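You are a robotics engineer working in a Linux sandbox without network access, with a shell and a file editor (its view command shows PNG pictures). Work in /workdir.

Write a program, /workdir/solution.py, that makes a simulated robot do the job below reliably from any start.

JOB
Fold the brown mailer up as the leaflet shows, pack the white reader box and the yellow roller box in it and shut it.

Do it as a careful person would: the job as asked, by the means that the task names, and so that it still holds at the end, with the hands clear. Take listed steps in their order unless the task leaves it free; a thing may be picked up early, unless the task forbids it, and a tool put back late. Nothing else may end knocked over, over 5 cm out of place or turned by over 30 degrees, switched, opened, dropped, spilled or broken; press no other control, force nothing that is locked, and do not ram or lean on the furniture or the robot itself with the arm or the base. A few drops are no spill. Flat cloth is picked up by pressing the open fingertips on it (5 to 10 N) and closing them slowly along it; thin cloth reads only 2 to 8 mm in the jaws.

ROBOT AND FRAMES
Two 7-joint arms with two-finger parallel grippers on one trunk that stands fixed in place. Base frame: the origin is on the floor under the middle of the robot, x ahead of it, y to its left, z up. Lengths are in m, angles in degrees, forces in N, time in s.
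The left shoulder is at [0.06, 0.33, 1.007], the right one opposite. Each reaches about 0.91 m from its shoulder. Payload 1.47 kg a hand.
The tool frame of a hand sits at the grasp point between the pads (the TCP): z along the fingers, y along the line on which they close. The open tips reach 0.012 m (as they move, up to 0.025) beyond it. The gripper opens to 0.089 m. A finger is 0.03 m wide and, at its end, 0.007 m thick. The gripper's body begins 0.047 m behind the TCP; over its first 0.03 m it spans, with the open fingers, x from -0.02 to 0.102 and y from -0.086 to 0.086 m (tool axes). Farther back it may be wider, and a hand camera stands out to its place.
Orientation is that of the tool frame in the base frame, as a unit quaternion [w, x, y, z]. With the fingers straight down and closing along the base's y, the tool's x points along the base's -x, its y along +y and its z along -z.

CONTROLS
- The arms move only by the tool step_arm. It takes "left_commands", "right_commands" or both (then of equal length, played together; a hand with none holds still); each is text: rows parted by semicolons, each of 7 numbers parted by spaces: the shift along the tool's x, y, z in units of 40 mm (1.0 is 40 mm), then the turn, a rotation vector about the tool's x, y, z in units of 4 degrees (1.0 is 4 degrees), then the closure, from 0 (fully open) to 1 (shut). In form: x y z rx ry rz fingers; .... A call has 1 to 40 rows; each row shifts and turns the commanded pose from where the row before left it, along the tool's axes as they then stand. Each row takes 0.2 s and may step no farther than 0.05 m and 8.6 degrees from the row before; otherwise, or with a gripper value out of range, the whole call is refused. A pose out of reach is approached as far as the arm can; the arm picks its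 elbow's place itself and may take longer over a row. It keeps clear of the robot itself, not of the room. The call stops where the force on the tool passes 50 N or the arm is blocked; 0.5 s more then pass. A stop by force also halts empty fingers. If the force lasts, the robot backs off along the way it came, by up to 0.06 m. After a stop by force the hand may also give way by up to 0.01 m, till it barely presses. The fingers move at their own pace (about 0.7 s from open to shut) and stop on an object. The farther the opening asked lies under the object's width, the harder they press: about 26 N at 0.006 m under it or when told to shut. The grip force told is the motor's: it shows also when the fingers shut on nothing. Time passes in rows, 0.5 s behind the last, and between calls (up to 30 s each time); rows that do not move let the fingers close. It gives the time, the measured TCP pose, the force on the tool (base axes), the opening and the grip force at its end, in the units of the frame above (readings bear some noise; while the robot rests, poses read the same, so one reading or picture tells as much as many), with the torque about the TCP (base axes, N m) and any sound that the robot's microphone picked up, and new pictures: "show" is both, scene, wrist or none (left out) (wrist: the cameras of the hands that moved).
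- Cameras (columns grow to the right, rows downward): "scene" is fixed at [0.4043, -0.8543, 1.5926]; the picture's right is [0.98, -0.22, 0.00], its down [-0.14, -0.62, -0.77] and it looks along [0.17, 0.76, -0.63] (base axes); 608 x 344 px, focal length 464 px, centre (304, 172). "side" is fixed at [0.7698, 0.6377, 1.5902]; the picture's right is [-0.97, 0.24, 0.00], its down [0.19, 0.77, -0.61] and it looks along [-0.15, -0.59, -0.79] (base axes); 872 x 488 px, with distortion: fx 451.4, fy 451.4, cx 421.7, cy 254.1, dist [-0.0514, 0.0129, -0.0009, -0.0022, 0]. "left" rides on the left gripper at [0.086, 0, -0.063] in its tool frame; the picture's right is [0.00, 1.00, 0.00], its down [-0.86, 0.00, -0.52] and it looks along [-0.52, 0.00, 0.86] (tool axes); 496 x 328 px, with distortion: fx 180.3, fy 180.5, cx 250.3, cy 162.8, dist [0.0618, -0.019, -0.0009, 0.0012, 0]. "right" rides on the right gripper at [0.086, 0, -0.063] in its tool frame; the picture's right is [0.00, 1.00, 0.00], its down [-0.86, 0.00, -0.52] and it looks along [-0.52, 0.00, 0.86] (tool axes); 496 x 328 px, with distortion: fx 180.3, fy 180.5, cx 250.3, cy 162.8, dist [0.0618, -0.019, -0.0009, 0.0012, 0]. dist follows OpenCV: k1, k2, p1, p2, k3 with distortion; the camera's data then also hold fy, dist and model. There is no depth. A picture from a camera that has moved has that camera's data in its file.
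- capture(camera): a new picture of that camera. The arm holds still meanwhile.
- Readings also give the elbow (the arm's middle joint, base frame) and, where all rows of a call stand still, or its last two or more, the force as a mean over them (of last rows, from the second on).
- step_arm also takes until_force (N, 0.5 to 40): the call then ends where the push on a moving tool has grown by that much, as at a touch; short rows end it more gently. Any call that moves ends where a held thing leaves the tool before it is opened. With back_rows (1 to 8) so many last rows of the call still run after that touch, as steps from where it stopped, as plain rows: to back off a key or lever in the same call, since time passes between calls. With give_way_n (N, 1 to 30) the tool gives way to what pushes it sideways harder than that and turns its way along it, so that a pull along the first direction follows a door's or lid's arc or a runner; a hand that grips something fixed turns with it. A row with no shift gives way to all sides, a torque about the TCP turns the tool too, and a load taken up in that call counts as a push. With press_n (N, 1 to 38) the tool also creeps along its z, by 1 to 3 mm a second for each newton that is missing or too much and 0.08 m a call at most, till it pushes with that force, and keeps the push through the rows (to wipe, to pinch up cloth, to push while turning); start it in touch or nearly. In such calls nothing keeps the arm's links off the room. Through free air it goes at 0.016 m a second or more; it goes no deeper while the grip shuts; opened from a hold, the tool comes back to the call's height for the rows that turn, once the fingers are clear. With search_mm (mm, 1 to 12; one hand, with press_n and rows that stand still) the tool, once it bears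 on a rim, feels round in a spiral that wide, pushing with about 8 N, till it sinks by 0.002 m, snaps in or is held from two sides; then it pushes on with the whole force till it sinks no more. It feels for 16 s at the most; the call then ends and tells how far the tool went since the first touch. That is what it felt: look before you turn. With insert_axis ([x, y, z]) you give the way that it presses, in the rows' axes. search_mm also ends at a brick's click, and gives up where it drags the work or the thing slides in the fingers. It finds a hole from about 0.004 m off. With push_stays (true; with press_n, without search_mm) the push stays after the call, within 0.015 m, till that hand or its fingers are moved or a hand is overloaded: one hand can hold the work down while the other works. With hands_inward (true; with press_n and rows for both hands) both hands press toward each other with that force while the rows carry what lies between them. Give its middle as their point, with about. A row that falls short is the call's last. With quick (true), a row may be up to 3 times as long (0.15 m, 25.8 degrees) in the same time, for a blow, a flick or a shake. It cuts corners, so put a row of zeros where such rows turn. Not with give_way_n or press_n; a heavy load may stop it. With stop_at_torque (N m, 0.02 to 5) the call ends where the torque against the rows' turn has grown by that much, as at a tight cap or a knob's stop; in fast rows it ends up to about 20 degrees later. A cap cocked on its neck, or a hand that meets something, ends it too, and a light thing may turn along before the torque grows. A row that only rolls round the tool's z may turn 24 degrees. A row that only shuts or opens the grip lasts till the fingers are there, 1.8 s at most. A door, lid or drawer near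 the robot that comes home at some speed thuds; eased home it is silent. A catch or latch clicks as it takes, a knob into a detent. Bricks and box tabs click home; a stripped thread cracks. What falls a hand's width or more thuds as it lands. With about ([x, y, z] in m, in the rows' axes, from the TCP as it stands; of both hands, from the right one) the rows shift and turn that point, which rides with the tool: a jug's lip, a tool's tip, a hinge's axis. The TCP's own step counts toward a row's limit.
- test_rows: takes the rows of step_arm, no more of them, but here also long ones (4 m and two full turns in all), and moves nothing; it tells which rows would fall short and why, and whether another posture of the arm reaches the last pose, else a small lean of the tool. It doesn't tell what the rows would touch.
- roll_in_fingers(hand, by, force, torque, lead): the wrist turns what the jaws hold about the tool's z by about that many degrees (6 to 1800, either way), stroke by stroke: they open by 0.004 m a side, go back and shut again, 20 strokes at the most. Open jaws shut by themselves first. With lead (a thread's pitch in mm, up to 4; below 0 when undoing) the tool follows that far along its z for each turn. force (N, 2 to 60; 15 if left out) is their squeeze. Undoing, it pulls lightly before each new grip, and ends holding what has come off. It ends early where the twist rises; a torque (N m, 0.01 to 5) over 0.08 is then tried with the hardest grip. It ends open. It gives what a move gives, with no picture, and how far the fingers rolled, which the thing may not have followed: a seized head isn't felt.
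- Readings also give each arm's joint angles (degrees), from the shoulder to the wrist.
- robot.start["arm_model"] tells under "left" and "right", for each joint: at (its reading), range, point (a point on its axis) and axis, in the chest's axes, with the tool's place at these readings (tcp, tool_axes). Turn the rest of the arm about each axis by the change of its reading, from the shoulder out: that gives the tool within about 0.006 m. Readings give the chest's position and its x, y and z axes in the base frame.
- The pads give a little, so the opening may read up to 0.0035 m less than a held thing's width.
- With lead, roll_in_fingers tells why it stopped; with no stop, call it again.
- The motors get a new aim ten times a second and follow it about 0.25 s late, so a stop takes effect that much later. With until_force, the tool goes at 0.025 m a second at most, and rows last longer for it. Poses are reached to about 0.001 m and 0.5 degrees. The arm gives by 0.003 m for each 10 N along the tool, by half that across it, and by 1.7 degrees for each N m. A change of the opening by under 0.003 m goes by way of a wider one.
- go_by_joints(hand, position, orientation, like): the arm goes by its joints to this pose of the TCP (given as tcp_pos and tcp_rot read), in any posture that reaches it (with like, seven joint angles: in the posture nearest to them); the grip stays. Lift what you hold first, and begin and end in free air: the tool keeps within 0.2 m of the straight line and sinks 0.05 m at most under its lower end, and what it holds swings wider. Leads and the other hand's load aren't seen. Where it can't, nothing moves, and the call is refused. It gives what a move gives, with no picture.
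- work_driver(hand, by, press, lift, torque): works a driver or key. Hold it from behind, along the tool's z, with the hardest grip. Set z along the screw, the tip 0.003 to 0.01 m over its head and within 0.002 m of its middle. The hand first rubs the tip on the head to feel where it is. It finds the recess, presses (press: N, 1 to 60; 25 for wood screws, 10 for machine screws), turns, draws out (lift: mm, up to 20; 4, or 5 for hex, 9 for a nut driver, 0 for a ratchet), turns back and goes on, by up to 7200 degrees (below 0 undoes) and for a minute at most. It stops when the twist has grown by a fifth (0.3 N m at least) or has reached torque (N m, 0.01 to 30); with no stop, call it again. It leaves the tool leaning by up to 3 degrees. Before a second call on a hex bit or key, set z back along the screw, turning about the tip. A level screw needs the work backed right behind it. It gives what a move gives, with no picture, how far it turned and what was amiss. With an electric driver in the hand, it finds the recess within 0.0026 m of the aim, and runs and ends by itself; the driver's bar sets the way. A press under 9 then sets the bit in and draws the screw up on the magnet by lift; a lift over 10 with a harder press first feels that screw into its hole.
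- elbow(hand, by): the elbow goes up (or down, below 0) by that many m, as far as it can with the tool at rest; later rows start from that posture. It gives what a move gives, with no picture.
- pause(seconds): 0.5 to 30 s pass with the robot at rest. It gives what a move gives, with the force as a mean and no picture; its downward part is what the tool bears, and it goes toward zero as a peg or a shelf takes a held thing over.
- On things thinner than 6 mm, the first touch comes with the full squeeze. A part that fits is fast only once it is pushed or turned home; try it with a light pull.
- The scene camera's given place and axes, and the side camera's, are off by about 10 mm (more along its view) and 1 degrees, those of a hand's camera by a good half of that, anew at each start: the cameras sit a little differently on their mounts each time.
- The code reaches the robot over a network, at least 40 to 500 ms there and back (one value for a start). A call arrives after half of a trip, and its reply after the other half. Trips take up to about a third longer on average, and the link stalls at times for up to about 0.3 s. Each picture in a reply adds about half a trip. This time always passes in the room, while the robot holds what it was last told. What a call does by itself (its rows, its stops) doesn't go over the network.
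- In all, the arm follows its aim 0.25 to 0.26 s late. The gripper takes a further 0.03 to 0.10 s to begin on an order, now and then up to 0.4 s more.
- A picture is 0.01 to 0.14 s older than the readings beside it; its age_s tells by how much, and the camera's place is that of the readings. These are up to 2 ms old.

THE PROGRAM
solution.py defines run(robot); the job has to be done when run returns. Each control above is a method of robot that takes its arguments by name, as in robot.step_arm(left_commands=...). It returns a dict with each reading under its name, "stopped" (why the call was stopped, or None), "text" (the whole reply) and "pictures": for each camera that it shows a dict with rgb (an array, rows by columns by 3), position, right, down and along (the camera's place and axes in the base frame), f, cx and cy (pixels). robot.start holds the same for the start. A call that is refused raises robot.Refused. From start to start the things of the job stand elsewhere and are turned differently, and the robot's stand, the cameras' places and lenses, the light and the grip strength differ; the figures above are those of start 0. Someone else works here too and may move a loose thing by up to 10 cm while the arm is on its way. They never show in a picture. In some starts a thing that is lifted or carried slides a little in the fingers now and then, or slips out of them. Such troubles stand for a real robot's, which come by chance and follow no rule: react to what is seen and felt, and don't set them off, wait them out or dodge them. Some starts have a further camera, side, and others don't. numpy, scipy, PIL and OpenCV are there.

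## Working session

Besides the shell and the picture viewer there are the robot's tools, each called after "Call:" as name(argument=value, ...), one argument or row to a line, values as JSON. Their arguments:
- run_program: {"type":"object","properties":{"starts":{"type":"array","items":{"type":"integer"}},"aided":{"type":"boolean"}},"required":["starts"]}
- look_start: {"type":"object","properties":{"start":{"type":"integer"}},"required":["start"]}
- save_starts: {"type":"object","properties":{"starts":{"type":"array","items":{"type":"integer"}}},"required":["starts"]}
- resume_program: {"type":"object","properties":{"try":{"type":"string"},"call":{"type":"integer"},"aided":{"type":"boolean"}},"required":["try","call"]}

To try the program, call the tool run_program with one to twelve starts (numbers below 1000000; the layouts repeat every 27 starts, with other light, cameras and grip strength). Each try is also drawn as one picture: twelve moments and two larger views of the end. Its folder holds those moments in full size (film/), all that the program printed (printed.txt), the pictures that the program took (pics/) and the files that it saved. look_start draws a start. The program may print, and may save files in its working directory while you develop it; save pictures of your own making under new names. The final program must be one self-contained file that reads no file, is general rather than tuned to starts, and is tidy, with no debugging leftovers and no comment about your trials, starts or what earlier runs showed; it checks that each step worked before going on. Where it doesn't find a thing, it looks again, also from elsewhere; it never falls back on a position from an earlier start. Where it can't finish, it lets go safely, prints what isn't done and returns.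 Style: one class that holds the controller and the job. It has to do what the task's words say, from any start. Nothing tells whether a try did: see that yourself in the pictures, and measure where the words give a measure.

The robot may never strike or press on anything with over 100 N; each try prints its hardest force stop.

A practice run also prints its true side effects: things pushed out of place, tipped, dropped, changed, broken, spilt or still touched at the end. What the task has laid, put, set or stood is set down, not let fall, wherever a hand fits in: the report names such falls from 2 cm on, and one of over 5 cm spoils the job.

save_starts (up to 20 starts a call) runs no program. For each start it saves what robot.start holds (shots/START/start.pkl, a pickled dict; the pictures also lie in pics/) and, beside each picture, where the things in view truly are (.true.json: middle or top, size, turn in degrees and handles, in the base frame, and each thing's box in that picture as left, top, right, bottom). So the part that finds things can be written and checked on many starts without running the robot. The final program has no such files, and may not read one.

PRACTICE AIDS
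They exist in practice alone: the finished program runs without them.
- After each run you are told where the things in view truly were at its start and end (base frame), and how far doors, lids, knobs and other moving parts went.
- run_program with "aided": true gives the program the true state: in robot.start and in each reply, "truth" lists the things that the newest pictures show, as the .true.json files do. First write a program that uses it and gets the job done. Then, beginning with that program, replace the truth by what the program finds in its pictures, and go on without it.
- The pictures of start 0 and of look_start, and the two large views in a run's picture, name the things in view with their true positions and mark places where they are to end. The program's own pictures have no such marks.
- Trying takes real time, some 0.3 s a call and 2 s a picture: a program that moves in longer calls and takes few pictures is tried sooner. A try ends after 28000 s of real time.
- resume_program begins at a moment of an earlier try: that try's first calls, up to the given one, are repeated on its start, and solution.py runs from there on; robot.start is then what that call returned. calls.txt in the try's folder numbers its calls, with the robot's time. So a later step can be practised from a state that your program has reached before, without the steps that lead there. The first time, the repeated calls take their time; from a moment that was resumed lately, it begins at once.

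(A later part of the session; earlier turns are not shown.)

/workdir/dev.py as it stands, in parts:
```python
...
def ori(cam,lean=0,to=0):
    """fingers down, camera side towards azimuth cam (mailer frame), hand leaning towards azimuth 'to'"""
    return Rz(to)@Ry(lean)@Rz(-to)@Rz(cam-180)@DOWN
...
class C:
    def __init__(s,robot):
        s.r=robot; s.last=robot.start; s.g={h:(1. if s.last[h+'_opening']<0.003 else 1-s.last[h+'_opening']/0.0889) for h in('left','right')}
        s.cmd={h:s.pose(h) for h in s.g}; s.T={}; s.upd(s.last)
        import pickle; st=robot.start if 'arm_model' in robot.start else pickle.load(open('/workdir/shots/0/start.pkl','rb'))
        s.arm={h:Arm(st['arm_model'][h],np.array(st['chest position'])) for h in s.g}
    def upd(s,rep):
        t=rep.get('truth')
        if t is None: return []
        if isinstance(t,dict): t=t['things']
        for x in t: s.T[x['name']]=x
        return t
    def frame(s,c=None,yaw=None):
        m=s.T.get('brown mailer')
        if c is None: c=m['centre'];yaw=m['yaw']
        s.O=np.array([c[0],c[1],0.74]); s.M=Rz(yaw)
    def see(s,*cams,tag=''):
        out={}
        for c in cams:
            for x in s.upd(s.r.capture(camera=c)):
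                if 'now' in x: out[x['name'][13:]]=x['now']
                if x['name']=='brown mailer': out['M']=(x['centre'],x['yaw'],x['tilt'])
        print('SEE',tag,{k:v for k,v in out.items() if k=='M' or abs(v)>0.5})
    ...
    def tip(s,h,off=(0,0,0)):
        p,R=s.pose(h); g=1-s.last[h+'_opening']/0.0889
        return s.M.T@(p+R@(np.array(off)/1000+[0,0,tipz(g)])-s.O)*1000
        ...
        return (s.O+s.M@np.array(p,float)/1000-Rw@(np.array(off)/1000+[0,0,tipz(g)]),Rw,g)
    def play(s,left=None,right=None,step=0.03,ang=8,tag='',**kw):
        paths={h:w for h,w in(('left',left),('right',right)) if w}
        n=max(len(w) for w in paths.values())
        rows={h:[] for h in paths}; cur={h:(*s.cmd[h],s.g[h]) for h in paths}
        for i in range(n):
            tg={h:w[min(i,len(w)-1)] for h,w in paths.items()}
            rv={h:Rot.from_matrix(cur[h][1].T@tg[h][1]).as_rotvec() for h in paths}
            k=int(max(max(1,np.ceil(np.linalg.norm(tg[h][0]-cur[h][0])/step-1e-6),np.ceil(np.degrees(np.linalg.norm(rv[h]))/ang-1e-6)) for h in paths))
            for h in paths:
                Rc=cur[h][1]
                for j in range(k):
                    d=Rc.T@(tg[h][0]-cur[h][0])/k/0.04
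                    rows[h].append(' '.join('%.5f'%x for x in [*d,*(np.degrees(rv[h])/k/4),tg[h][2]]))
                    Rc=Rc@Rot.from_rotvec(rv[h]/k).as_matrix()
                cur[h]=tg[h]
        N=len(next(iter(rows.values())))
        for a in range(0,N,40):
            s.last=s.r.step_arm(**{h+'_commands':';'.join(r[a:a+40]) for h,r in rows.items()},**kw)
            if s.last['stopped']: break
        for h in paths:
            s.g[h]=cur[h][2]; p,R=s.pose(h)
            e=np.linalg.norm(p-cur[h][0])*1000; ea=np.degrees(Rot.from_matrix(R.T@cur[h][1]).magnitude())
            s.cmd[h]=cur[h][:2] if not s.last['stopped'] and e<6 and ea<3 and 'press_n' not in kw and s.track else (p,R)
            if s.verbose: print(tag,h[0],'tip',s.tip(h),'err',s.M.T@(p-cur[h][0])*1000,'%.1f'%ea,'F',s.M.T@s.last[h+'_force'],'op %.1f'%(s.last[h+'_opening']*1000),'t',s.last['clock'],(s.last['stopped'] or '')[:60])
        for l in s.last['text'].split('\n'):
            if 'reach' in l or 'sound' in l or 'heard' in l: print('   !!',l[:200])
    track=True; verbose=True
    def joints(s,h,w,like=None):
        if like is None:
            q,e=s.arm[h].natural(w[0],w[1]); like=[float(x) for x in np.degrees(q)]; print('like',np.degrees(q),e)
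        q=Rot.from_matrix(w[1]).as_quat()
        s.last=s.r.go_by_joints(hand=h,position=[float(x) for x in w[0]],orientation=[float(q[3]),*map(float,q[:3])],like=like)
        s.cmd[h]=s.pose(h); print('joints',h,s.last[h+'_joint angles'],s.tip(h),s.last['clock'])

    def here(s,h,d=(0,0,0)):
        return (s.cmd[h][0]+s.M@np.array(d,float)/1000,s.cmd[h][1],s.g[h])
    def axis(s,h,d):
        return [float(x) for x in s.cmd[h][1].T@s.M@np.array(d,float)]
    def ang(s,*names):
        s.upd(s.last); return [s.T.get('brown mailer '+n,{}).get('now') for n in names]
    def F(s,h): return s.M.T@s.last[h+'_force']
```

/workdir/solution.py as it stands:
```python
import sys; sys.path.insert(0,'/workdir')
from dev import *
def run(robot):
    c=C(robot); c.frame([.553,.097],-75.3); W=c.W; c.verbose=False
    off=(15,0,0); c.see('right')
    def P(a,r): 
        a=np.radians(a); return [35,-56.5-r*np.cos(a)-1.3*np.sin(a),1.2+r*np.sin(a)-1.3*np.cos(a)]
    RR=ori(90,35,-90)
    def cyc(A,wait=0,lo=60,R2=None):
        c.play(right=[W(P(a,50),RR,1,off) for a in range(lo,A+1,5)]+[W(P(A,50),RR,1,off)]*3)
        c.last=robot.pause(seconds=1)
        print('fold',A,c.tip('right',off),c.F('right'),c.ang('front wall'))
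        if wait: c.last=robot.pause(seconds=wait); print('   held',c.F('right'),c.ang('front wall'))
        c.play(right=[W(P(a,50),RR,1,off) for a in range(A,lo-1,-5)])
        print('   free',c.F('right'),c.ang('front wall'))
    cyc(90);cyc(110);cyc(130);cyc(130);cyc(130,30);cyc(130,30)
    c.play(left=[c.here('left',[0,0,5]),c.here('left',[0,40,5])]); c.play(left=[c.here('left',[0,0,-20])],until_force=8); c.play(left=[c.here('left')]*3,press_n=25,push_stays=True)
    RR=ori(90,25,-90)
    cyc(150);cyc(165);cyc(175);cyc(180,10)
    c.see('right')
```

```bash
cd /workdir; sed -i "s|else 1-s.last\[h+'_opening'\]/0.0889)|else max(0,1-s.last[h+'_opening']/0.0889))|" dev.py; python3 - <<'E'
s=open('solution.py').read()
s=s.replace("    cyc(90);cyc(110);cyc(130);cyc(130);cyc(130,30);cyc(130,30)\n","")
s=s.replace("cyc(150);cyc(165);cyc(175);cyc(180,10)","cyc(140);cyc(150);cyc(160);cyc(170);cyc(175);cyc(180,10)\n    c.play(left=[c.here('left',[0,0,60])]);c.see('side','left')")
open('solution.py','w').write(s)
E
```

```text
(no output)
```

Call:
resume_program(
  try="011_start0",
  call=30,
  aided=true,
)

```text
start 0: the program ran to its end; ended at 144 s after 27 calls; force stops 3, the hardest at 63 N; side effects: spares front is still touched; picture: runs/013_start0/film.png
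truly, at the start (base frame, m): brown mailer middle [0.553, 0.097, 0.742], turned -75.0 degrees; white reader box middle [0.653, -0.307, 0.749], turned 39.0 degrees; brown mailer inside top [0.557, 0.098, 0.743], turned -75.0 degrees; yellow roller box middle [0.806, 0.377, 0.749], turned -85.0 degrees; brown mailer left inner wall middle [0.503, 0.287, 0.742], turned to -0.0 degrees (shut 90.0, open 0.0); brown mailer left wall top middle [0.511, 0.255, 0.742], turned to -0.0 degrees (shut 90.0, open 0.0); brown mailer left outer wall middle [0.52, 0.222, 0.742], turned to 0.0 degrees (shut 90.0, open 0.0); brown mailer left front ear middle [0.439, 0.192, 0.742], turned to -0.0 degrees (shut 90.0, open 0.0); red keypad box middle [0.518, 0.384, 0.749], turned -108.0 degrees; brown mailer left back ear middle [0.605, 0.235, 0.742], turned to -0.0 degrees (shut 90.0, open 0.0); brown mailer front wall middle [0.469, 0.075, 0.742], turned to -0.0 degrees (shut 90.0, open 0.0); spare printer module middle [0.634, 0.415, 0.756], turned -105.0 degrees; brown mailer left lid wing middle [0.692, 0.247, 0.742], turned to -0.0 degrees (shut 90.0, open 0.0); brown mailer back wall middle [0.637, 0.12, 0.742], turned to 0.0 degrees (shut 90.0, open 0.0); brown mailer lid middle [0.72, 0.141, 0.742], turned to -0.0 degrees (shut 90.0, open 0.0); brown mailer right front ear middle [0.5, -0.04, 0.742], turned to -0.0 degrees (shut 90.0, open 0.0)
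truly, at the end (base frame, m): brown mailer middle [0.562, 0.1, 0.741], turned -75.0 degrees; white reader box middle [0.653, -0.307, 0.749], turned 39.0 degrees; brown mailer inside top [0.566, 0.101, 0.743], turned -75.0 degrees; yellow roller box middle [0.806, 0.377, 0.749], turned -85.0 degrees; brown mailer front wall middle [0.534, 0.092, 0.754], turned to 155.5 degrees (shut 90.0, open 0.0); brown mailer right front ear middle [0.552, -0.014, 0.773], turned to -60.1 degrees (shut 90.0, open 0.0); brown mailer back wall middle [0.646, 0.123, 0.742], turned to 0.0 degrees (shut 90.0, open 0.0); brown mailer right outer wall middle [0.596, -0.024, 0.742], turned to 0.5 degrees (shut 90.0, open 0.0); brown mailer right wall top middle [0.605, -0.057, 0.742], turned to -0.1 degrees (shut 90.0, open 0.0); brown mailer left front ear middle [0.496, 0.193, 0.773], turned to -60.1 degrees (shut 90.0, open 0.0); brown mailer right back ear middle [0.676, 0.007, 0.742], turned to 0.3 degrees (shut 90.0, open 0.0); brown mailer left back ear middle [0.613, 0.238, 0.742], turned to 0.1 degrees (shut 90.0, open 0.0); brown mailer left outer wall middle [0.528, 0.225, 0.742], turned to 0.1 degrees (shut 90.0, open 0.0); brown mailer lid middle [0.728, 0.145, 0.742], turned to -0.0 degrees (shut 90.0, open 0.0); brown mailer right inner wall middle [0.613, -0.089, 0.742], turned to -0.1 degrees (shut 90.0, open 0.0); brown mailer left wall top middle [0.519, 0.257, 0.742], turned to -0.1 degrees (shut 90.0, open 0.0)
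truly, parts that move: brown mailer left inner wall turns from 90 (shut) to 0 (open) degrees: -0 at the start, -0 to -0 on the way, -0 at the end; brown mailer left wall top turns from 90 (shut) to 0 (open) degrees: -0 at the start, -0.1 to -0 on the way, -0.1 at the end; brown mailer left outer wall turns from 90 (shut) to 0 (open) degrees: 0 at the start, 0 to 0.2 on the way, 0.1 at the end; brown mailer left front ear turns from 90 (shut) to 0 (open) degrees: -0 at the start, -74.9 to -0 on the way, -60.1 at the end; brown mailer left back ear turns from 90 (shut) to 0 (open) degrees: -0 at the start, -0 to 0.1 on the way, 0.1 at the end; brown mailer front wall turns from 90 (shut) to 0 (open) degrees: -0 at the start, -0 to 159.9 on the way, 155.5 at the end; brown mailer left lid wing turns from 90 (shut) to 0 (open) degrees: -0 at the start, -0 to -0 on the way, -0 at the end; brown mailer back wall turns from 90 (shut) to 0 (open) degrees: 0 at the start, 0 to 0.1 on the way, 0 at the end
SEE  {'M': ([0.553, 0.097, 0.741], -75.0, 0), 'front wall': 72.6}
fold 140 [ 35.4 -19.6  36.4] [ 0.5 -2.2  4.6] [136.3]
   free [0.7 0.4 0.1] [78.4]
fold 150 [ 34.9 -15.4  30.9] [ 1.8 -6.3  6.7] [144.2]
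   free [-0.2  0.5  0.4] [83.6]
fold 160 [ 34.5 -10.9  24.2] [ 1.3 -4.9  8.1] [154.0]
   free [-0.6  0.1  0.3] [89.5]
fold 170 [ 34.8 -12.6  19.4] [  8.8 -25.6  29.5] [159.6]
   free [ 1.2 -2.8  4.3] [155.6]
fold 175 [ 33.3 -11.6  19.3] [  8.5 -21.5  30.7] [159.5]
   free [-0.1 -0.5  5.2] [154.5]
fold 180 [34.6 -9.5 19.3] [  9.7 -23.6  37.7] [159.9]
   held [  9.3 -19.5  37. ] [159.9]
   free [ 0.6 -4.   5.8] [155.3]
SEE  {'M': ([0.562, 0.1, 0.741], -75.0, 0), 'front wall': 155.5, 'right front ear': -60.2, 'left front ear': -60.2}
SEE  {'M': ([0.562, 0.1, 0.741], -75.0, 0), 'front wall': 155.5, 'right front ear': -60.1, 'left front ear': -60.1}
```

```bash
cd /workdir
python3 - <<'E'
s=open('/workdir/dev.py').read()
s=s.replace("""            s.cmd[h]=cur[h][:2] if not s.last['stopped'] and e<6 and ea<3 and 'press_n' not in kw and s.track else (p,R)
""","""            bad=bool(s.last['stopped']) or 'press_n' in kw or 'out of reach' in s.last['text']
            free=np.linalg.norm(s.last[h+'_force'])<2
            if bad: s.cmd[h]=(p,R); s.lost[h]=True
            elif s.lost[h] and free: s.cmd[h]=(p,R); s.lost[h]=False
            else: s.cmd[h]=cur[h][:2]
""")
s=s.replace("s.T={}; s.upd","s.lost={h:True for h in s.g}; s.T={}; s.upd")
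s=s.replace("step=0.03,ang=8,","step=0.04,ang=8.5,")
s=s.replace("if 'reach' in l or 'sound' in l or 'heard' in l:","if 'reach' in l or 'sound' in l or 'heard' in l or 'click' in l or ('stopped' in l and 'as much as was asked' not in l):")
s+='''
    def locate(s,*cams):
        """mailer frame from the true pivots"""
        PV={'back wall':(0,56.6),'front wall':(0,-56.5),'left outer wall':(-98.3,0),'right outer wall':(98.3,0)}
        T={}
        for c in cams or ('side',):
            for x in s.upd(s.r.capture(camera=c)): T[x['name']]=x
        m=T.get('brown mailer')
        if m is None: print('NO MAILER'); return
        ys=[]
        for n,x in T.items():
            k=n[13:]
            if k in('left outer wall','right outer wall','left wall top','right wall top','left inner wall','right inner wall'):
                d=(np.array(x['pivot'])-m['centre'])[:2]*(1 if k[0]=='r' else -1); ys.append(d*np.linalg.norm(d))
        yaw=m['yaw']
        if ys:
            d=np.sum(ys,0); y=np.degrees(np.arctan2(d[1],d[0])); yaw+=np.clip((y-yaw+180)%360-180,-.5,.5)
        s.frame(m['centre'],yaw); print('LOC',m['centre'],'%.1f'%yaw,m['tilt'],{n[13:]:x['now'] for n,x in T.items() if abs(x.get('now',0))>.5},'t',s.last['clock'])
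    def hold(s,h,p,R,g,f=25,up=8,other=None):
        """p = tip centre on the card; lands the lowest corner"""
        w=44.5*(1-g)+4.6; z=2.5+15*abs(R[2,0])+w*abs(R[2,1])
        s.play(**{h:[s.W([p[0],p[1],z+up],R,g)]},**(other or {}))
        s.play(**{h:[s.here(h)]*6},press_n=f,push_stays=True,insert_axis=s.axis(h,[0,0,-1]))
        print('hold',h,s.tip(h),s.F(h))
def look(d,cam):
    """hand along d (tip->wrist), camera side nearest to cam"""
    z=-np.array(d,float); z/=np.linalg.norm(z); x=np.array(cam,float); x-=z*(x@z); x/=np.linalg.norm(x)
    return np.column_stack([x,np.cross(z,x),z])
def sind(a): return np.sin(np.radians(a))
def cosd(a): return np.cos(np.radians(a))
'''
open('/workdir/dev.py','w').write(s)
E
cat > steps.py <<'E'
from dev import *
def front(c):
    W=c.W; off=(15,0,0); RL=ori(90,28,90); RR=ori(90,1,90); U=30
    c.joints('left',W([0,20,120],RL,0)); c.joints('right',W([U,-130,120],RR,1))
    c.hold('left',(0,20),RL,0,other=dict(right=[W([U,-125,8],RR,1,off)]))
    c.play(right=[W([U,-125,-3],RR,1,off)],until_force=2,step=.003)
    c.play(right=[c.here('right')]*7,press_n=7,insert_axis=c.axis('right',[0,1,0]))
    t=c.tip('right',off);print('edge',t,c.F('right'))
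    P=lambda a,r:[U,-56.5-r*cosd(a)-1.3*sind(a),1.2+r*sind(a)-1.3*cosd(a)]
    r=-56.5-t[1]-2.5
    c.play(right=[W(P(a,r),RR,1,off) for a in range(4,57,4)])
    print('lift',c.F('right'),c.ang('front wall'))
    R2=ori(90,35,-90)
    c.play(right=[W(P(56,70),RR,1,off),W(P(30,82),ori(90,15,-90),1,off),W([U,-130,20],R2,1,off)]+[W(P(a,52),R2,1,off) for a in range(20,151,10)])
    print('over',c.tip('right',off),c.F('right'),c.ang('front wall','left front ear'))
    c.play(right=[W(P(a,54),R2,1,off) for a in range(135,70,-15)]+[W([U,-80,90],R2,1,off)])
    print('free',c.ang('front wall','left front ear'))
def flip(c,B=90):
    W=c.W; RL=ori(90,25,90); U=65
    def G(b,g,r=25):
        ph=85+0.55*b
        return W([U,56.5-113*cosd(b)-r*cosd(ph),1.2+113*sind(b)+r*sind(ph)],ori(0,ph-90,90),g)
    c.play(left=[c.here('left',[0,0,20]),W([-55,85,25],RL,.35)],right=[c.here('right'),G(0,.55,85)])
    c.hold('left',(-55,85),RL,.35,other=dict(right=[G(0,.55)]))
    c.play(right=[G(0,1)]*3); print('pinch',c.last['right_opening'],c.F('right'))
    c.play(right=[G(b,1) for b in range(6,B+1,6)])
    print('flip',c.tip('right'),c.F('right'),c.F('left'),c.ang('front wall','back wall','lid')); c.see('side')
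    c.play(right=[G(b,1) for b in range(B-10,44,-9)])
    c.play(left=[c.here('left',[0,0,25]),W([-200,60,120],ori(90,25,180),1)])
    c.play(right=[G(b,1) for b in (36,27,18,9,3,0)])
    print('down',c.F('right'),c.ang('front wall','back wall','lid'))
    c.play(right=[G(0,.6)]*2+[G(0,.6,90)])
def back(c):
    W=c.W; RH=ori(0,10,0)
    RP=look([-.94,0,.34],[0,1,0]); RQ=look([-.75,0,.66],[0,1,0])
    c.play(right=[W([190,0,90],RH,.15)],left=[W([-190,175,85],RP,1)])
    c.hold('right',(190,0),RH,.15,other=dict(left=[W([-100,175,85],RP,1)]))
    P=lambda a,r,u:[u,56.5+r*cosd(a)+1.3*sind(a),1.2+r*sind(a)-1.3*cosd(a)]
    off=(-15,0,0)
    c.play(left=[W(P(a,r,u),RP,1,off) for a,r,u in((45,125,-95),(60,120,-85),(75,100,-75),(85,70,-70),(90,52,-70))])
    print('90',c.F('left'),c.ang('back wall','lid','left lid wing','left back ear')); c.see('side')
    c.play(left=[W(P(a,50,-70),Rot.from_matrix([RP,RQ]).mean([1-k,k]).as_matrix(),1,off) for a,k in((100,.2),(110,.4),(120,.6),(130,.8),(138,1),(145,1))])
    print('over',c.tip('left',off),c.F('left'),c.ang('back wall','lid','left lid wing','left back ear')); c.see('side')
    c.play(left=[W(P(a,50,-70),RQ,1,off) for a in (130,115,100,85,70)]+[W([-200,90,70],RQ,1,off)])
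E
cat > solution.py <<'E'
import sys; sys.path.insert(0,'/workdir')
from steps import *
def run(robot):
    c=C(robot); c.verbose=False; c.locate('side')
    front(c); flip(c); c.locate('side'); back(c); c.locate('side','scene')
E
```

```text
(no output)
```

Call:
run_program(
  starts=[25],
  aided=true,
)

```text
start 25: the program ran to its end; ended at 66 s after 31 calls; force stops 1, the hardest at 50 N; side effects: spares right inner is still touched; picture: runs/014_start25/film.png
truly, at the start (base frame, m): brown mailer middle [0.459, 0.057, 0.741], turned -91.0 degrees; white reader box middle [0.629, -0.264, 0.749], turned 149.0 degrees; brown mailer inside top [0.463, 0.057, 0.743], turned -91.0 degrees; yellow roller box middle [0.692, 0.27, 0.749], turned 108.0 degrees; brown mailer left inner wall middle [0.461, 0.253, 0.741], turned to 0.0 degrees (shut 90.0, open 0.0); brown mailer left wall top middle [0.461, 0.22, 0.741], turned to 0.0 degrees (shut 90.0, open 0.0); brown mailer left outer wall middle [0.461, 0.186, 0.741], turned to -0.0 degrees (shut 90.0, open 0.0); brown mailer left front ear middle [0.375, 0.178, 0.741], turned to -0.0 degrees (shut 90.0, open 0.0); red keypad box middle [0.508, 0.344, 0.749], turned -99.0 degrees; brown mailer left back ear middle [0.546, 0.176, 0.741], turned to 0.0 degrees (shut 90.0, open 0.0); spare printer module middle [0.607, 0.294, 0.756], turned -68.0 degrees; brown mailer front wall middle [0.373, 0.058, 0.741], turned to 0.0 degrees (shut 90.0, open 0.0); brown mailer right inner wall middle [0.458, -0.139, 0.741], turned to 0.0 degrees (shut 90.0, open 0.0); brown mailer right wall top middle [0.458, -0.106, 0.741], turned to 0.0 degrees (shut 90.0, open 0.0); brown mailer left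 lid wing middle [0.633, 0.165, 0.741], turned to 0.0 degrees (shut 90.0, open 0.0); brown mailer back wall middle [0.547, 0.056, 0.741], turned to -0.0 degrees (shut 90.0, open 0.0)
truly, at the end (base frame, m): brown mailer middle [0.467, 0.055, 0.742], turned -93.0 degrees; white reader box middle [0.629, -0.264, 0.749], turned 149.0 degrees; brown mailer inside top [0.471, 0.054, 0.743], turned -93.0 degrees; yellow roller box middle [0.692, 0.27, 0.749], turned 108.0 degrees; brown mailer right inner wall middle [0.455, -0.141, 0.741], turned to 0.2 degrees (shut 90.0, open 0.0); brown mailer right wall top middle [0.457, -0.108, 0.741], turned to -0.1 degrees (shut 90.0, open 0.0); brown mailer right outer wall middle [0.459, -0.074, 0.742], turned to -0.1 degrees (shut 90.0, open 0.0); spare printer module middle [0.607, 0.294, 0.756], turned -68.0 degrees; brown mailer right front ear middle [0.391, -0.061, 0.768], turned to -4.3 degrees (shut 90.0, open 0.0); brown mailer right back ear middle [0.543, -0.07, 0.751], turned to 0.2 degrees (shut 90.0, open 0.0); brown mailer left back ear middle [0.557, 0.169, 0.751], turned to 0.7 degrees (shut 90.0, open 0.0); brown mailer left lid wing middle [0.639, 0.154, 0.78], turned to 0.8 degrees (shut 90.0, open 0.0); red keypad box middle [0.508, 0.344, 0.749], turned -99.0 degrees; brown mailer left inner wall middle [0.478, 0.25, 0.742], turned to -0.0 degrees (shut 90.0, open 0.0); brown mailer left wall top middle [0.476, 0.217, 0.742], turned to -0.0 degrees (shut 90.0, open 0.0); brown mailer left outer wall middle [0.474, 0.183, 0.742], turned to 0.3 degrees (shut 90.0, open 0.0)
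truly, parts that move: brown mailer left inner wall turns from 90 (shut) to 0 (open) degrees: 0 at the start, 0 to 0 on the way, -0 at the end; brown mailer left wall top turns from 90 (shut) to 0 (open) degrees: 0 at the start, 0 to 0 on the way, -0 at the end; brown mailer left outer wall turns from 90 (shut) to 0 (open) degrees: -0 at the start, -0 to 1.7 on the way, 0.3 at the end; brown mailer left front ear turns from 90 (shut) to 0 (open) degrees: -0 at the start, -13.6 to -0 on the way, -4.3 at the end; brown mailer left back ear turns from 90 (shut) to 0 (open) degrees: 0 at the start, 0 to 0.7 on the way, 0.7 at the end; brown mailer front wall turns from 90 (shut) to 0 (open) degrees: 0 at the start, 0 to 142.3 on the way, 68.2 at the end; brown mailer right inner wall turns from 90 (shut) to 0 (open) degrees: 0 at the start, -0.4 to 0.2 on the way, 0.2 at the end; brown mailer right wall top turns from 90 (shut) to 0 (open) degrees: 0 at the start, -0.3 to 0 on the way, -0.1 at the end
LOC [0.459, 0.057, 0.741] -90.5 0 {} t 0.0
like [27.  32.6  0.  87.4 12.1 85.5 22.8] 2.9452854526624665e-08
joints left [27.0, 32.5, 0.1, 87.6, 12.0, 85.3, 22.9] [ -0.2  19.8 119.6] 4.7
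like [ 52.8   2.5  -0.  128.4   1.1  49.7  52.6] 2.6591183744234542e-08
joints right [61.9, 2.6, -9.2, 128.3, 1.4, 49.9, 52.3] [  30.1 -129.5  132.2] 9.5
hold left [ 0.7 20.1  9.4] [ -6.1 -10.6  25.8]
edge [  30.  -116.6   -4.2] [ 0.9 -7.3  1.8]
lift [ 2.5 -7.4  2.5] [54.4]
over [ 29.4 -10.6  36. ] [ 2.6 -8.   8.9] [142.3, -13.6]
free [72.5, -4.3]
hold left [-53.8  85.6   8.6] [ -3.2 -11.7  25.3]
pinch 0.003 [-0.9  7.2 -0.2]
   !! right hand out of reach, approached as far as the arm can: row 14 (row 14: the arm is stretched; short by 0.007 m and 1.0 degrees)
flip [ 64.8  49.9 131.8] [-3.2 -0.9 -0.1] [-1.8 -9.2 23.5] [84.5, 58.6, 1.1]
SEE  {'M': ([0.491, 0.055, 0.79], -90.0, 59), 'back wall': 58.7, 'right front ear': -4.3, 'front wall': 84.5, 'lid': 1.1, 'left lid wing': 0.8, 'left outer wall': 1.6, 'left front ear': -4.3}
   !! stopped in row 3 (left hand): the held thing left the tool; the commanded pose is now the measured one
   !! stopped in row 7 (right hand): the force on the tool passed its limit at 50 N (the readings are from after the stop); the commanded pose is now the measured one
down [ 3.1 -2.8  5.6] [83.1, 12.0, 0.2]
LOC [0.47, 0.054, 0.76] -93.4 19 {'left back ear': 0.7, 'back wall': 18.5, 'right front ear': -4.3, 'front wall': 68.2, 'left lid wing': 0.8, 'left front ear': -4.3} t 48.8
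hold right [189.2   1.1   4.8] [ 2.3 -6.2 26.5]
90 [-0.5  0.1  0.4] [18.9, -0.1, 0.8, 0.7]
SEE  {'M': ([0.467, 0.055, 0.742], -93.0, 0), 'left back ear': 0.7, 'left lid wing': 0.8, 'right front ear': -4.3, 'back wall': 18.9}
over [-71.1  14.6  31.7] [0.2 0.2 0.4] [18.9, -0.1, 0.8, 0.7]
SEE  {'M': ([0.467, 0.055, 0.742], -93.0, 0), 'left back ear': 0.7, 'right front ear': -4.3, 'left front ear': -4.3, 'back wall': 18.9, 'left lid wing': 0.8}
LOC [0.467, 0.055, 0.742] -93.3 0 {'right front ear': -4.3, 'left back ear': 0.7, 'left lid wing': 0.8} t 64.5
```

```bash
cd /workdir && ls && cat dev.py && cat steps.py && cat solution.py
```

```text
__pycache__
dev.py
kin.py
mont.py
pics
runs
shots
solution.py
start0
steps.py
util.py
v
import numpy as np, os, sys, time
from scipy.spatial.transform import Rotation as Rot
np.set_printoptions(suppress=True,precision=1,linewidth=200)
DOWN=np.diag([-1.,1,-1])
def Rz(a): return Rot.from_euler('z',a,degrees=True).as_matrix()
def Ry(a): return Rot.from_euler('y',a,degrees=True).as_matrix()
def Rx(a): return Rot.from_euler('x',a,degrees=True).as_matrix()
def tipz(g):
    w=0.0889*(1-g)/2
    y=w-0.0090
    return np.sqrt(0.055**2-y*y)-0.04204+0.012
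def ori(cam,lean=0,to=0):
    """fingers down, camera side towards azimuth cam (mailer frame), hand leaning towards azimuth 'to'"""
    return Rz(to)@Ry(lean)@Rz(-to)@Rz(cam-180)@DOWN
from kin import Arm
class C:
    def __init__(s,robot):
        s.r=robot; s.last=robot.start; s.g={h:(1. if s.last[h+'_opening']<0.003 else max(0,1-s.last[h+'_opening']/0.0889)) for h in('left','right')}
        s.cmd={h:s.pose(h) for h in s.g}; s.lost={h:True for h in s.g}; s.T={}; s.upd(s.last)
        import pickle; st=robot.start if 'arm_model' in robot.start else pickle.load(open('/workdir/shots/0/start.pkl','rb'))
        s.arm={h:Arm(st['arm_model'][h],np.array(st['chest position'])) for h in s.g}
    def upd(s,rep):
        t=rep.get('truth')
        if t is None: return []
        if isinstance(t,dict): t=t['things']
        for x in t: s.T[x['name']]=x
        return t
    def frame(s,c=None,yaw=None):
        m=s.T.get('brown mailer')
        if c is None: c=m['centre'];yaw=m['yaw']
        s.O=np.array([c[0],c[1],0.74]); s.M=Rz(yaw)
    def see(s,*cams,tag=''):
        out={}
        for c in cams:
            for x in s.upd(s.r.capture(camera=c)):
                if 'now' in x: out[x['name'][13:]]=x['now']
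                if x['name']=='brown mailer': out['M']=(x['centre'],x['yaw'],x['tilt'])
        print('SEE',tag,{k:v for k,v in out.items() if k=='M' or abs(v)>0.5})
    def pose(s,h):
        q=s.last[h+'_tcp_rot']
        return np.array(s.last[h+'_tcp_pos']),Rot.from_quat([q[1],q[2],q[3],q[0]]).as_matrix()
    def tip(s,h,off=(0,0,0)):
        p,R=s.pose(h); g=1-s.last[h+'_opening']/0.0889
        return s.M.T@(p+R@(np.array(off)/1000+[0,0,tipz(g)])-s.O)*1000
    def W(s,p,R,g,off=(0,0,0)):
        """waypoint: point (tip centre + off, mm, tool axes) at p (mm, mailer frame)"""
        Rw=s.M@R
        return (s.O+s.M@np.array(p,float)/1000-Rw@(np.array(off)/1000+[0,0,tipz(g)]),Rw,g)
    def play(s,left=None,right=None,step=0.04,ang=8.5,tag='',**kw):
        paths={h:w for h,w in(('left',left),('right',right)) if w}
        n=max(len(w) for w in paths.values())
        rows={h:[] for h in paths}; cur={h:(*s.cmd[h],s.g[h]) for h in paths}
        for i in range(n):
            tg={h:w[min(i,len(w)-1)] for h,w in paths.items()}
            rv={h:Rot.from_matrix(cur[h][1].T@tg[h][1]).as_rotvec() for h in paths}
            k=int(max(max(1,np.ceil(np.linalg.norm(tg[h][0]-cur[h][0])/step-1e-6),np.ceil(np.degrees(np.linalg.norm(rv[h]))/ang-1e-6)) for h in paths))
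            for h in paths:
                Rc=cur[h][1]
                for j in range(k):
                    d=Rc.T@(tg[h][0]-cur[h][0])/k/0.04
                    rows[h].append(' '.join('%.5f'%x for x in [*d,*(np.degrees(rv[h])/k/4),tg[h][2]]))
                    Rc=Rc@Rot.from_rotvec(rv[h]/k).as_matrix()
                cur[h]=tg[h]
        N=len(next(iter(rows.values())))
        for a in range(0,N,40):
            s.last=s.r.step_arm(**{h+'_commands':';'.join(r[a:a+40]) for h,r in rows.items()},**kw)
            if s.last['stopped']: break
        for h in paths:
            s.g[h]=cur[h][2]; p,R=s.pose(h)
            e=np.linalg.norm(p-cur[h][0])*1000; ea=np.degrees(Rot.from_matrix(R.T@cur[h][1]).magnitude())
            bad=bool(s.last['stopped']) or 'press_n' in kw or 'out of reach' in s.last['text']
            free=np.linalg.norm(s.last[h+'_force'])<2
            if bad: s.cmd[h]=(p,R); s.lost[h]=True
            elif s.lost[h] and free: s.cmd[h]=(p,R); s.lost[h]=False
            else: s.cmd[h]=cur[h][:2]
            if s.verbose: print(tag,h[0],'tip',s.tip(h),'err',s.M.T@(p-cur[h][0])*1000,'%.1f'%ea,'F',s.M.T@s.last[h+'_force'],'op %.1f'%(s.last[h+'_opening']*1000),'t',s.last['clock'],(s.last['stopped'] or '')[:60])
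        for l in s.last['text'].split('\n'):
            if 'reach' in l or 'sound' in l or 'heard' in l or 'click' in l or ('stopped' in l and 'as much as was asked' not in l): print('   !!',l[:200])
    track=True; verbose=True
    def joints(s,h,w,like=None):
        if like is None:
            q,e=s.arm[h].natural(w[0],w[1]); like=[float(x) for x in np.degrees(q)]; print('like',np.degrees(q),e)
        q=Rot.from_matrix(w[1]).as_quat()
        s.last=s.r.go_by_joints(hand=h,position=[float(x) for x in w[0]],orientation=[float(q[3]),*map(float,q[:3])],like=like)
        s.cmd[h]=s.pose(h); print('joints',h,s.last[h+'_joint angles'],s.tip(h),s.last['clock'])

    def here(s,h,d=(0,0,0)):
        return (s.cmd[h][0]+s.M@np.array(d,float)/1000,s.cmd[h][1],s.g[h])
    def axis(s,h,d):
        return [float(x) for x in s.cmd[h][1].T@s.M@np.array(d,float)]
    def ang(s,*names):
        s.upd(s.last); return [s.T.get('brown mailer '+n,{}).get('now') for n in names]
    def F(s,h): return s.M.T@s.last[h+'_force']

    def locate(s,*cams):
        """mailer frame from the true pivots"""
        PV={'back wall':(0,56.6),'front wall':(0,-56.5),'left outer wall':(-98.3,0),'right outer wall':(98.3,0)}
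        T={}
        for c in cams or ('side',):
            for x in s.upd(s.r.capture(camera=c)): T[x['name']]=x
        m=T.get('brown mailer')
        if m is None: print('NO MAILER'); return
        ys=[]
        for n,x in T.items():
            k=n[13:]
            if k in('left outer wall','right outer wall','left wall top','right wall top','left inner wall','right inner wall'):
                d=(np.array(x['pivot'])-m['centre'])[:2]*(1 if k[0]=='r' else -1); ys.append(d*np.linalg.norm(d))
        yaw=m['yaw']
        if ys:
            d=np.sum(ys,0); y=np.degrees(np.arctan2(d[1],d[0])); yaw+=np.clip((y-yaw+180)%360-180,-.5,.5)
        s.frame(m['centre'],yaw); print('LOC',m['centre'],'%.1f'%yaw,m['tilt'],{n[13:]:x['now'] for n,x in T.items() if abs(x.get('now',0))>.5},'t',s.last['clock'])
    def hold(s,h,p,R,g,f=25,up=8,other=None):
        """p = tip centre on the card; lands the lowest corner"""
        w=44.5*(1-g)+4.6; z=2.5+15*abs(R[2,0])+w*abs(R[2,1])
        s.play(**{h:[s.W([p[0],p[1],z+up],R,g)]},**(other or {}))
        s.play(**{h:[s.here(h)]*6},press_n=f,push_stays=True,insert_axis=s.axis(h,[0,0,-1]))
        print('hold',h,s.tip(h),s.F(h))
def look(d,cam):
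    """hand along d (tip->wrist), camera side nearest to cam"""
    z=-np.array(d,float); z/=np.linalg.norm(z); x=np.array(cam,float); x-=z*(x@z); x/=np.linalg.norm(x)
    return np.column_stack([x,np.cross(z,x),z])
def sind(a): return np.sin(np.radians(a))
def cosd(a): return np.cos(np.radians(a))
from dev import *
def front(c):
    W=c.W; off=(15,0,0); RL=ori(90,28,90); RR=ori(90,1,90); U=30
    c.joints('left',W([0,20,120],RL,0)); c.joints('right',W([U,-130,120],RR,1))
    c.hold('left',(0,20),RL,0,other=dict(right=[W([U,-125,8],RR,1,off)]))
    c.play(right=[W([U,-125,-3],RR,1,off)],until_force=2,step=.003)
    c.play(right=[c.here('right')]*7,press_n=7,insert_axis=c.axis('right',[0,1,0]))
    t=c.tip('right',off);print('edge',t,c.F('right'))
    P=lambda a,r:[U,-56.5-r*cosd(a)-1.3*sind(a),1.2+r*sind(a)-1.3*cosd(a)]
    r=-56.5-t[1]-2.5
    c.play(right=[W(P(a,r),RR,1,off) for a in range(4,57,4)])
    print('lift',c.F('right'),c.ang('front wall'))
    R2=ori(90,35,-90)
    c.play(right=[W(P(56,70),RR,1,off),W(P(30,82),ori(90,15,-90),1,off),W([U,-130,20],R2,1,off)]+[W(P(a,52),R2,1,off) for a in range(20,151,10)])
    print('over',c.tip('right',off),c.F('right'),c.ang('front wall','left front ear'))
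    c.play(right=[W(P(a,54),R2,1,off) for a in range(135,70,-15)]+[W([U,-80,90],R2,1,off)])
    print('free',c.ang('front wall','left front ear'))
def flip(c,B=90):
    W=c.W; RL=ori(90,25,90); U=65
    def G(b,g,r=25):
        ph=85+0.55*b
        return W([U,56.5-113*cosd(b)-r*cosd(ph),1.2+113*sind(b)+r*sind(ph)],ori(0,ph-90,90),g)
    c.play(left=[c.here('left',[0,0,20]),W([-55,85,25],RL,.35)],right=[c.here('right'),G(0,.55,85)])
    c.hold('left',(-55,85),RL,.35,other=dict(right=[G(0,.55)]))
    c.play(right=[G(0,1)]*3); print('pinch',c.last['right_opening'],c.F('right'))
    c.play(right=[G(b,1) for b in range(6,B+1,6)])
    print('flip',c.tip('right'),c.F('right'),c.F('left'),c.ang('front wall','back wall','lid')); c.see('side')
    c.play(right=[G(b,1) for b in range(B-10,44,-9)])
    c.play(left=[c.here('left',[0,0,25]),W([-200,60,120],ori(90,25,180),1)])
    c.play(right=[G(b,1) for b in (36,27,18,9,3,0)])
    print('down',c.F('right'),c.ang('front wall','back wall','lid'))
    c.play(right=[G(0,.6)]*2+[G(0,.6,90)])
def back(c):
    W=c.W; RH=ori(0,10,0)
    RP=look([-.94,0,.34],[0,1,0]); RQ=look([-.75,0,.66],[0,1,0])
    c.play(right=[W([190,0,90],RH,.15)],left=[W([-190,175,85],RP,1)])
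    c.hold('right',(190,0),RH,.15,other=dict(left=[W([-100,175,85],RP,1)]))
    P=lambda a,r,u:[u,56.5+r*cosd(a)+1.3*sind(a),1.2+r*sind(a)-1.3*cosd(a)]
    off=(-15,0,0)
    c.play(left=[W(P(a,r,u),RP,1,off) for a,r,u in((45,125,-95),(60,120,-85),(75,100,-75),(85,70,-70),(90,52,-70))])
    print('90',c.F('left'),c.ang('back wall','lid','left lid wing','left back ear')); c.see('side')
    c.play(left=[W(P(a,50,-70),Rot.from_matrix([RP,RQ]).mean([1-k,k]).as_matrix(),1,off) for a,k in((100,.2),(110,.4),(120,.6),(130,.8),(138,1),(145,1))])
    print('over',c.tip('left',off),c.F('left'),c.ang('back wall','lid','left lid wing','left back ear')); c.see('side')
    c.play(left=[W(P(a,50,-70),RQ,1,off) for a in (130,115,100,85,70)]+[W([-200,90,70],RQ,1,off)])
import sys; sys.path.insert(0,'/workdir')
from steps import *
def run(robot):
    c=C(robot); c.verbose=False; c.locate('side')
    front(c); flip(c); c.locate('side'); back(c); c.locate('side','scene')
```

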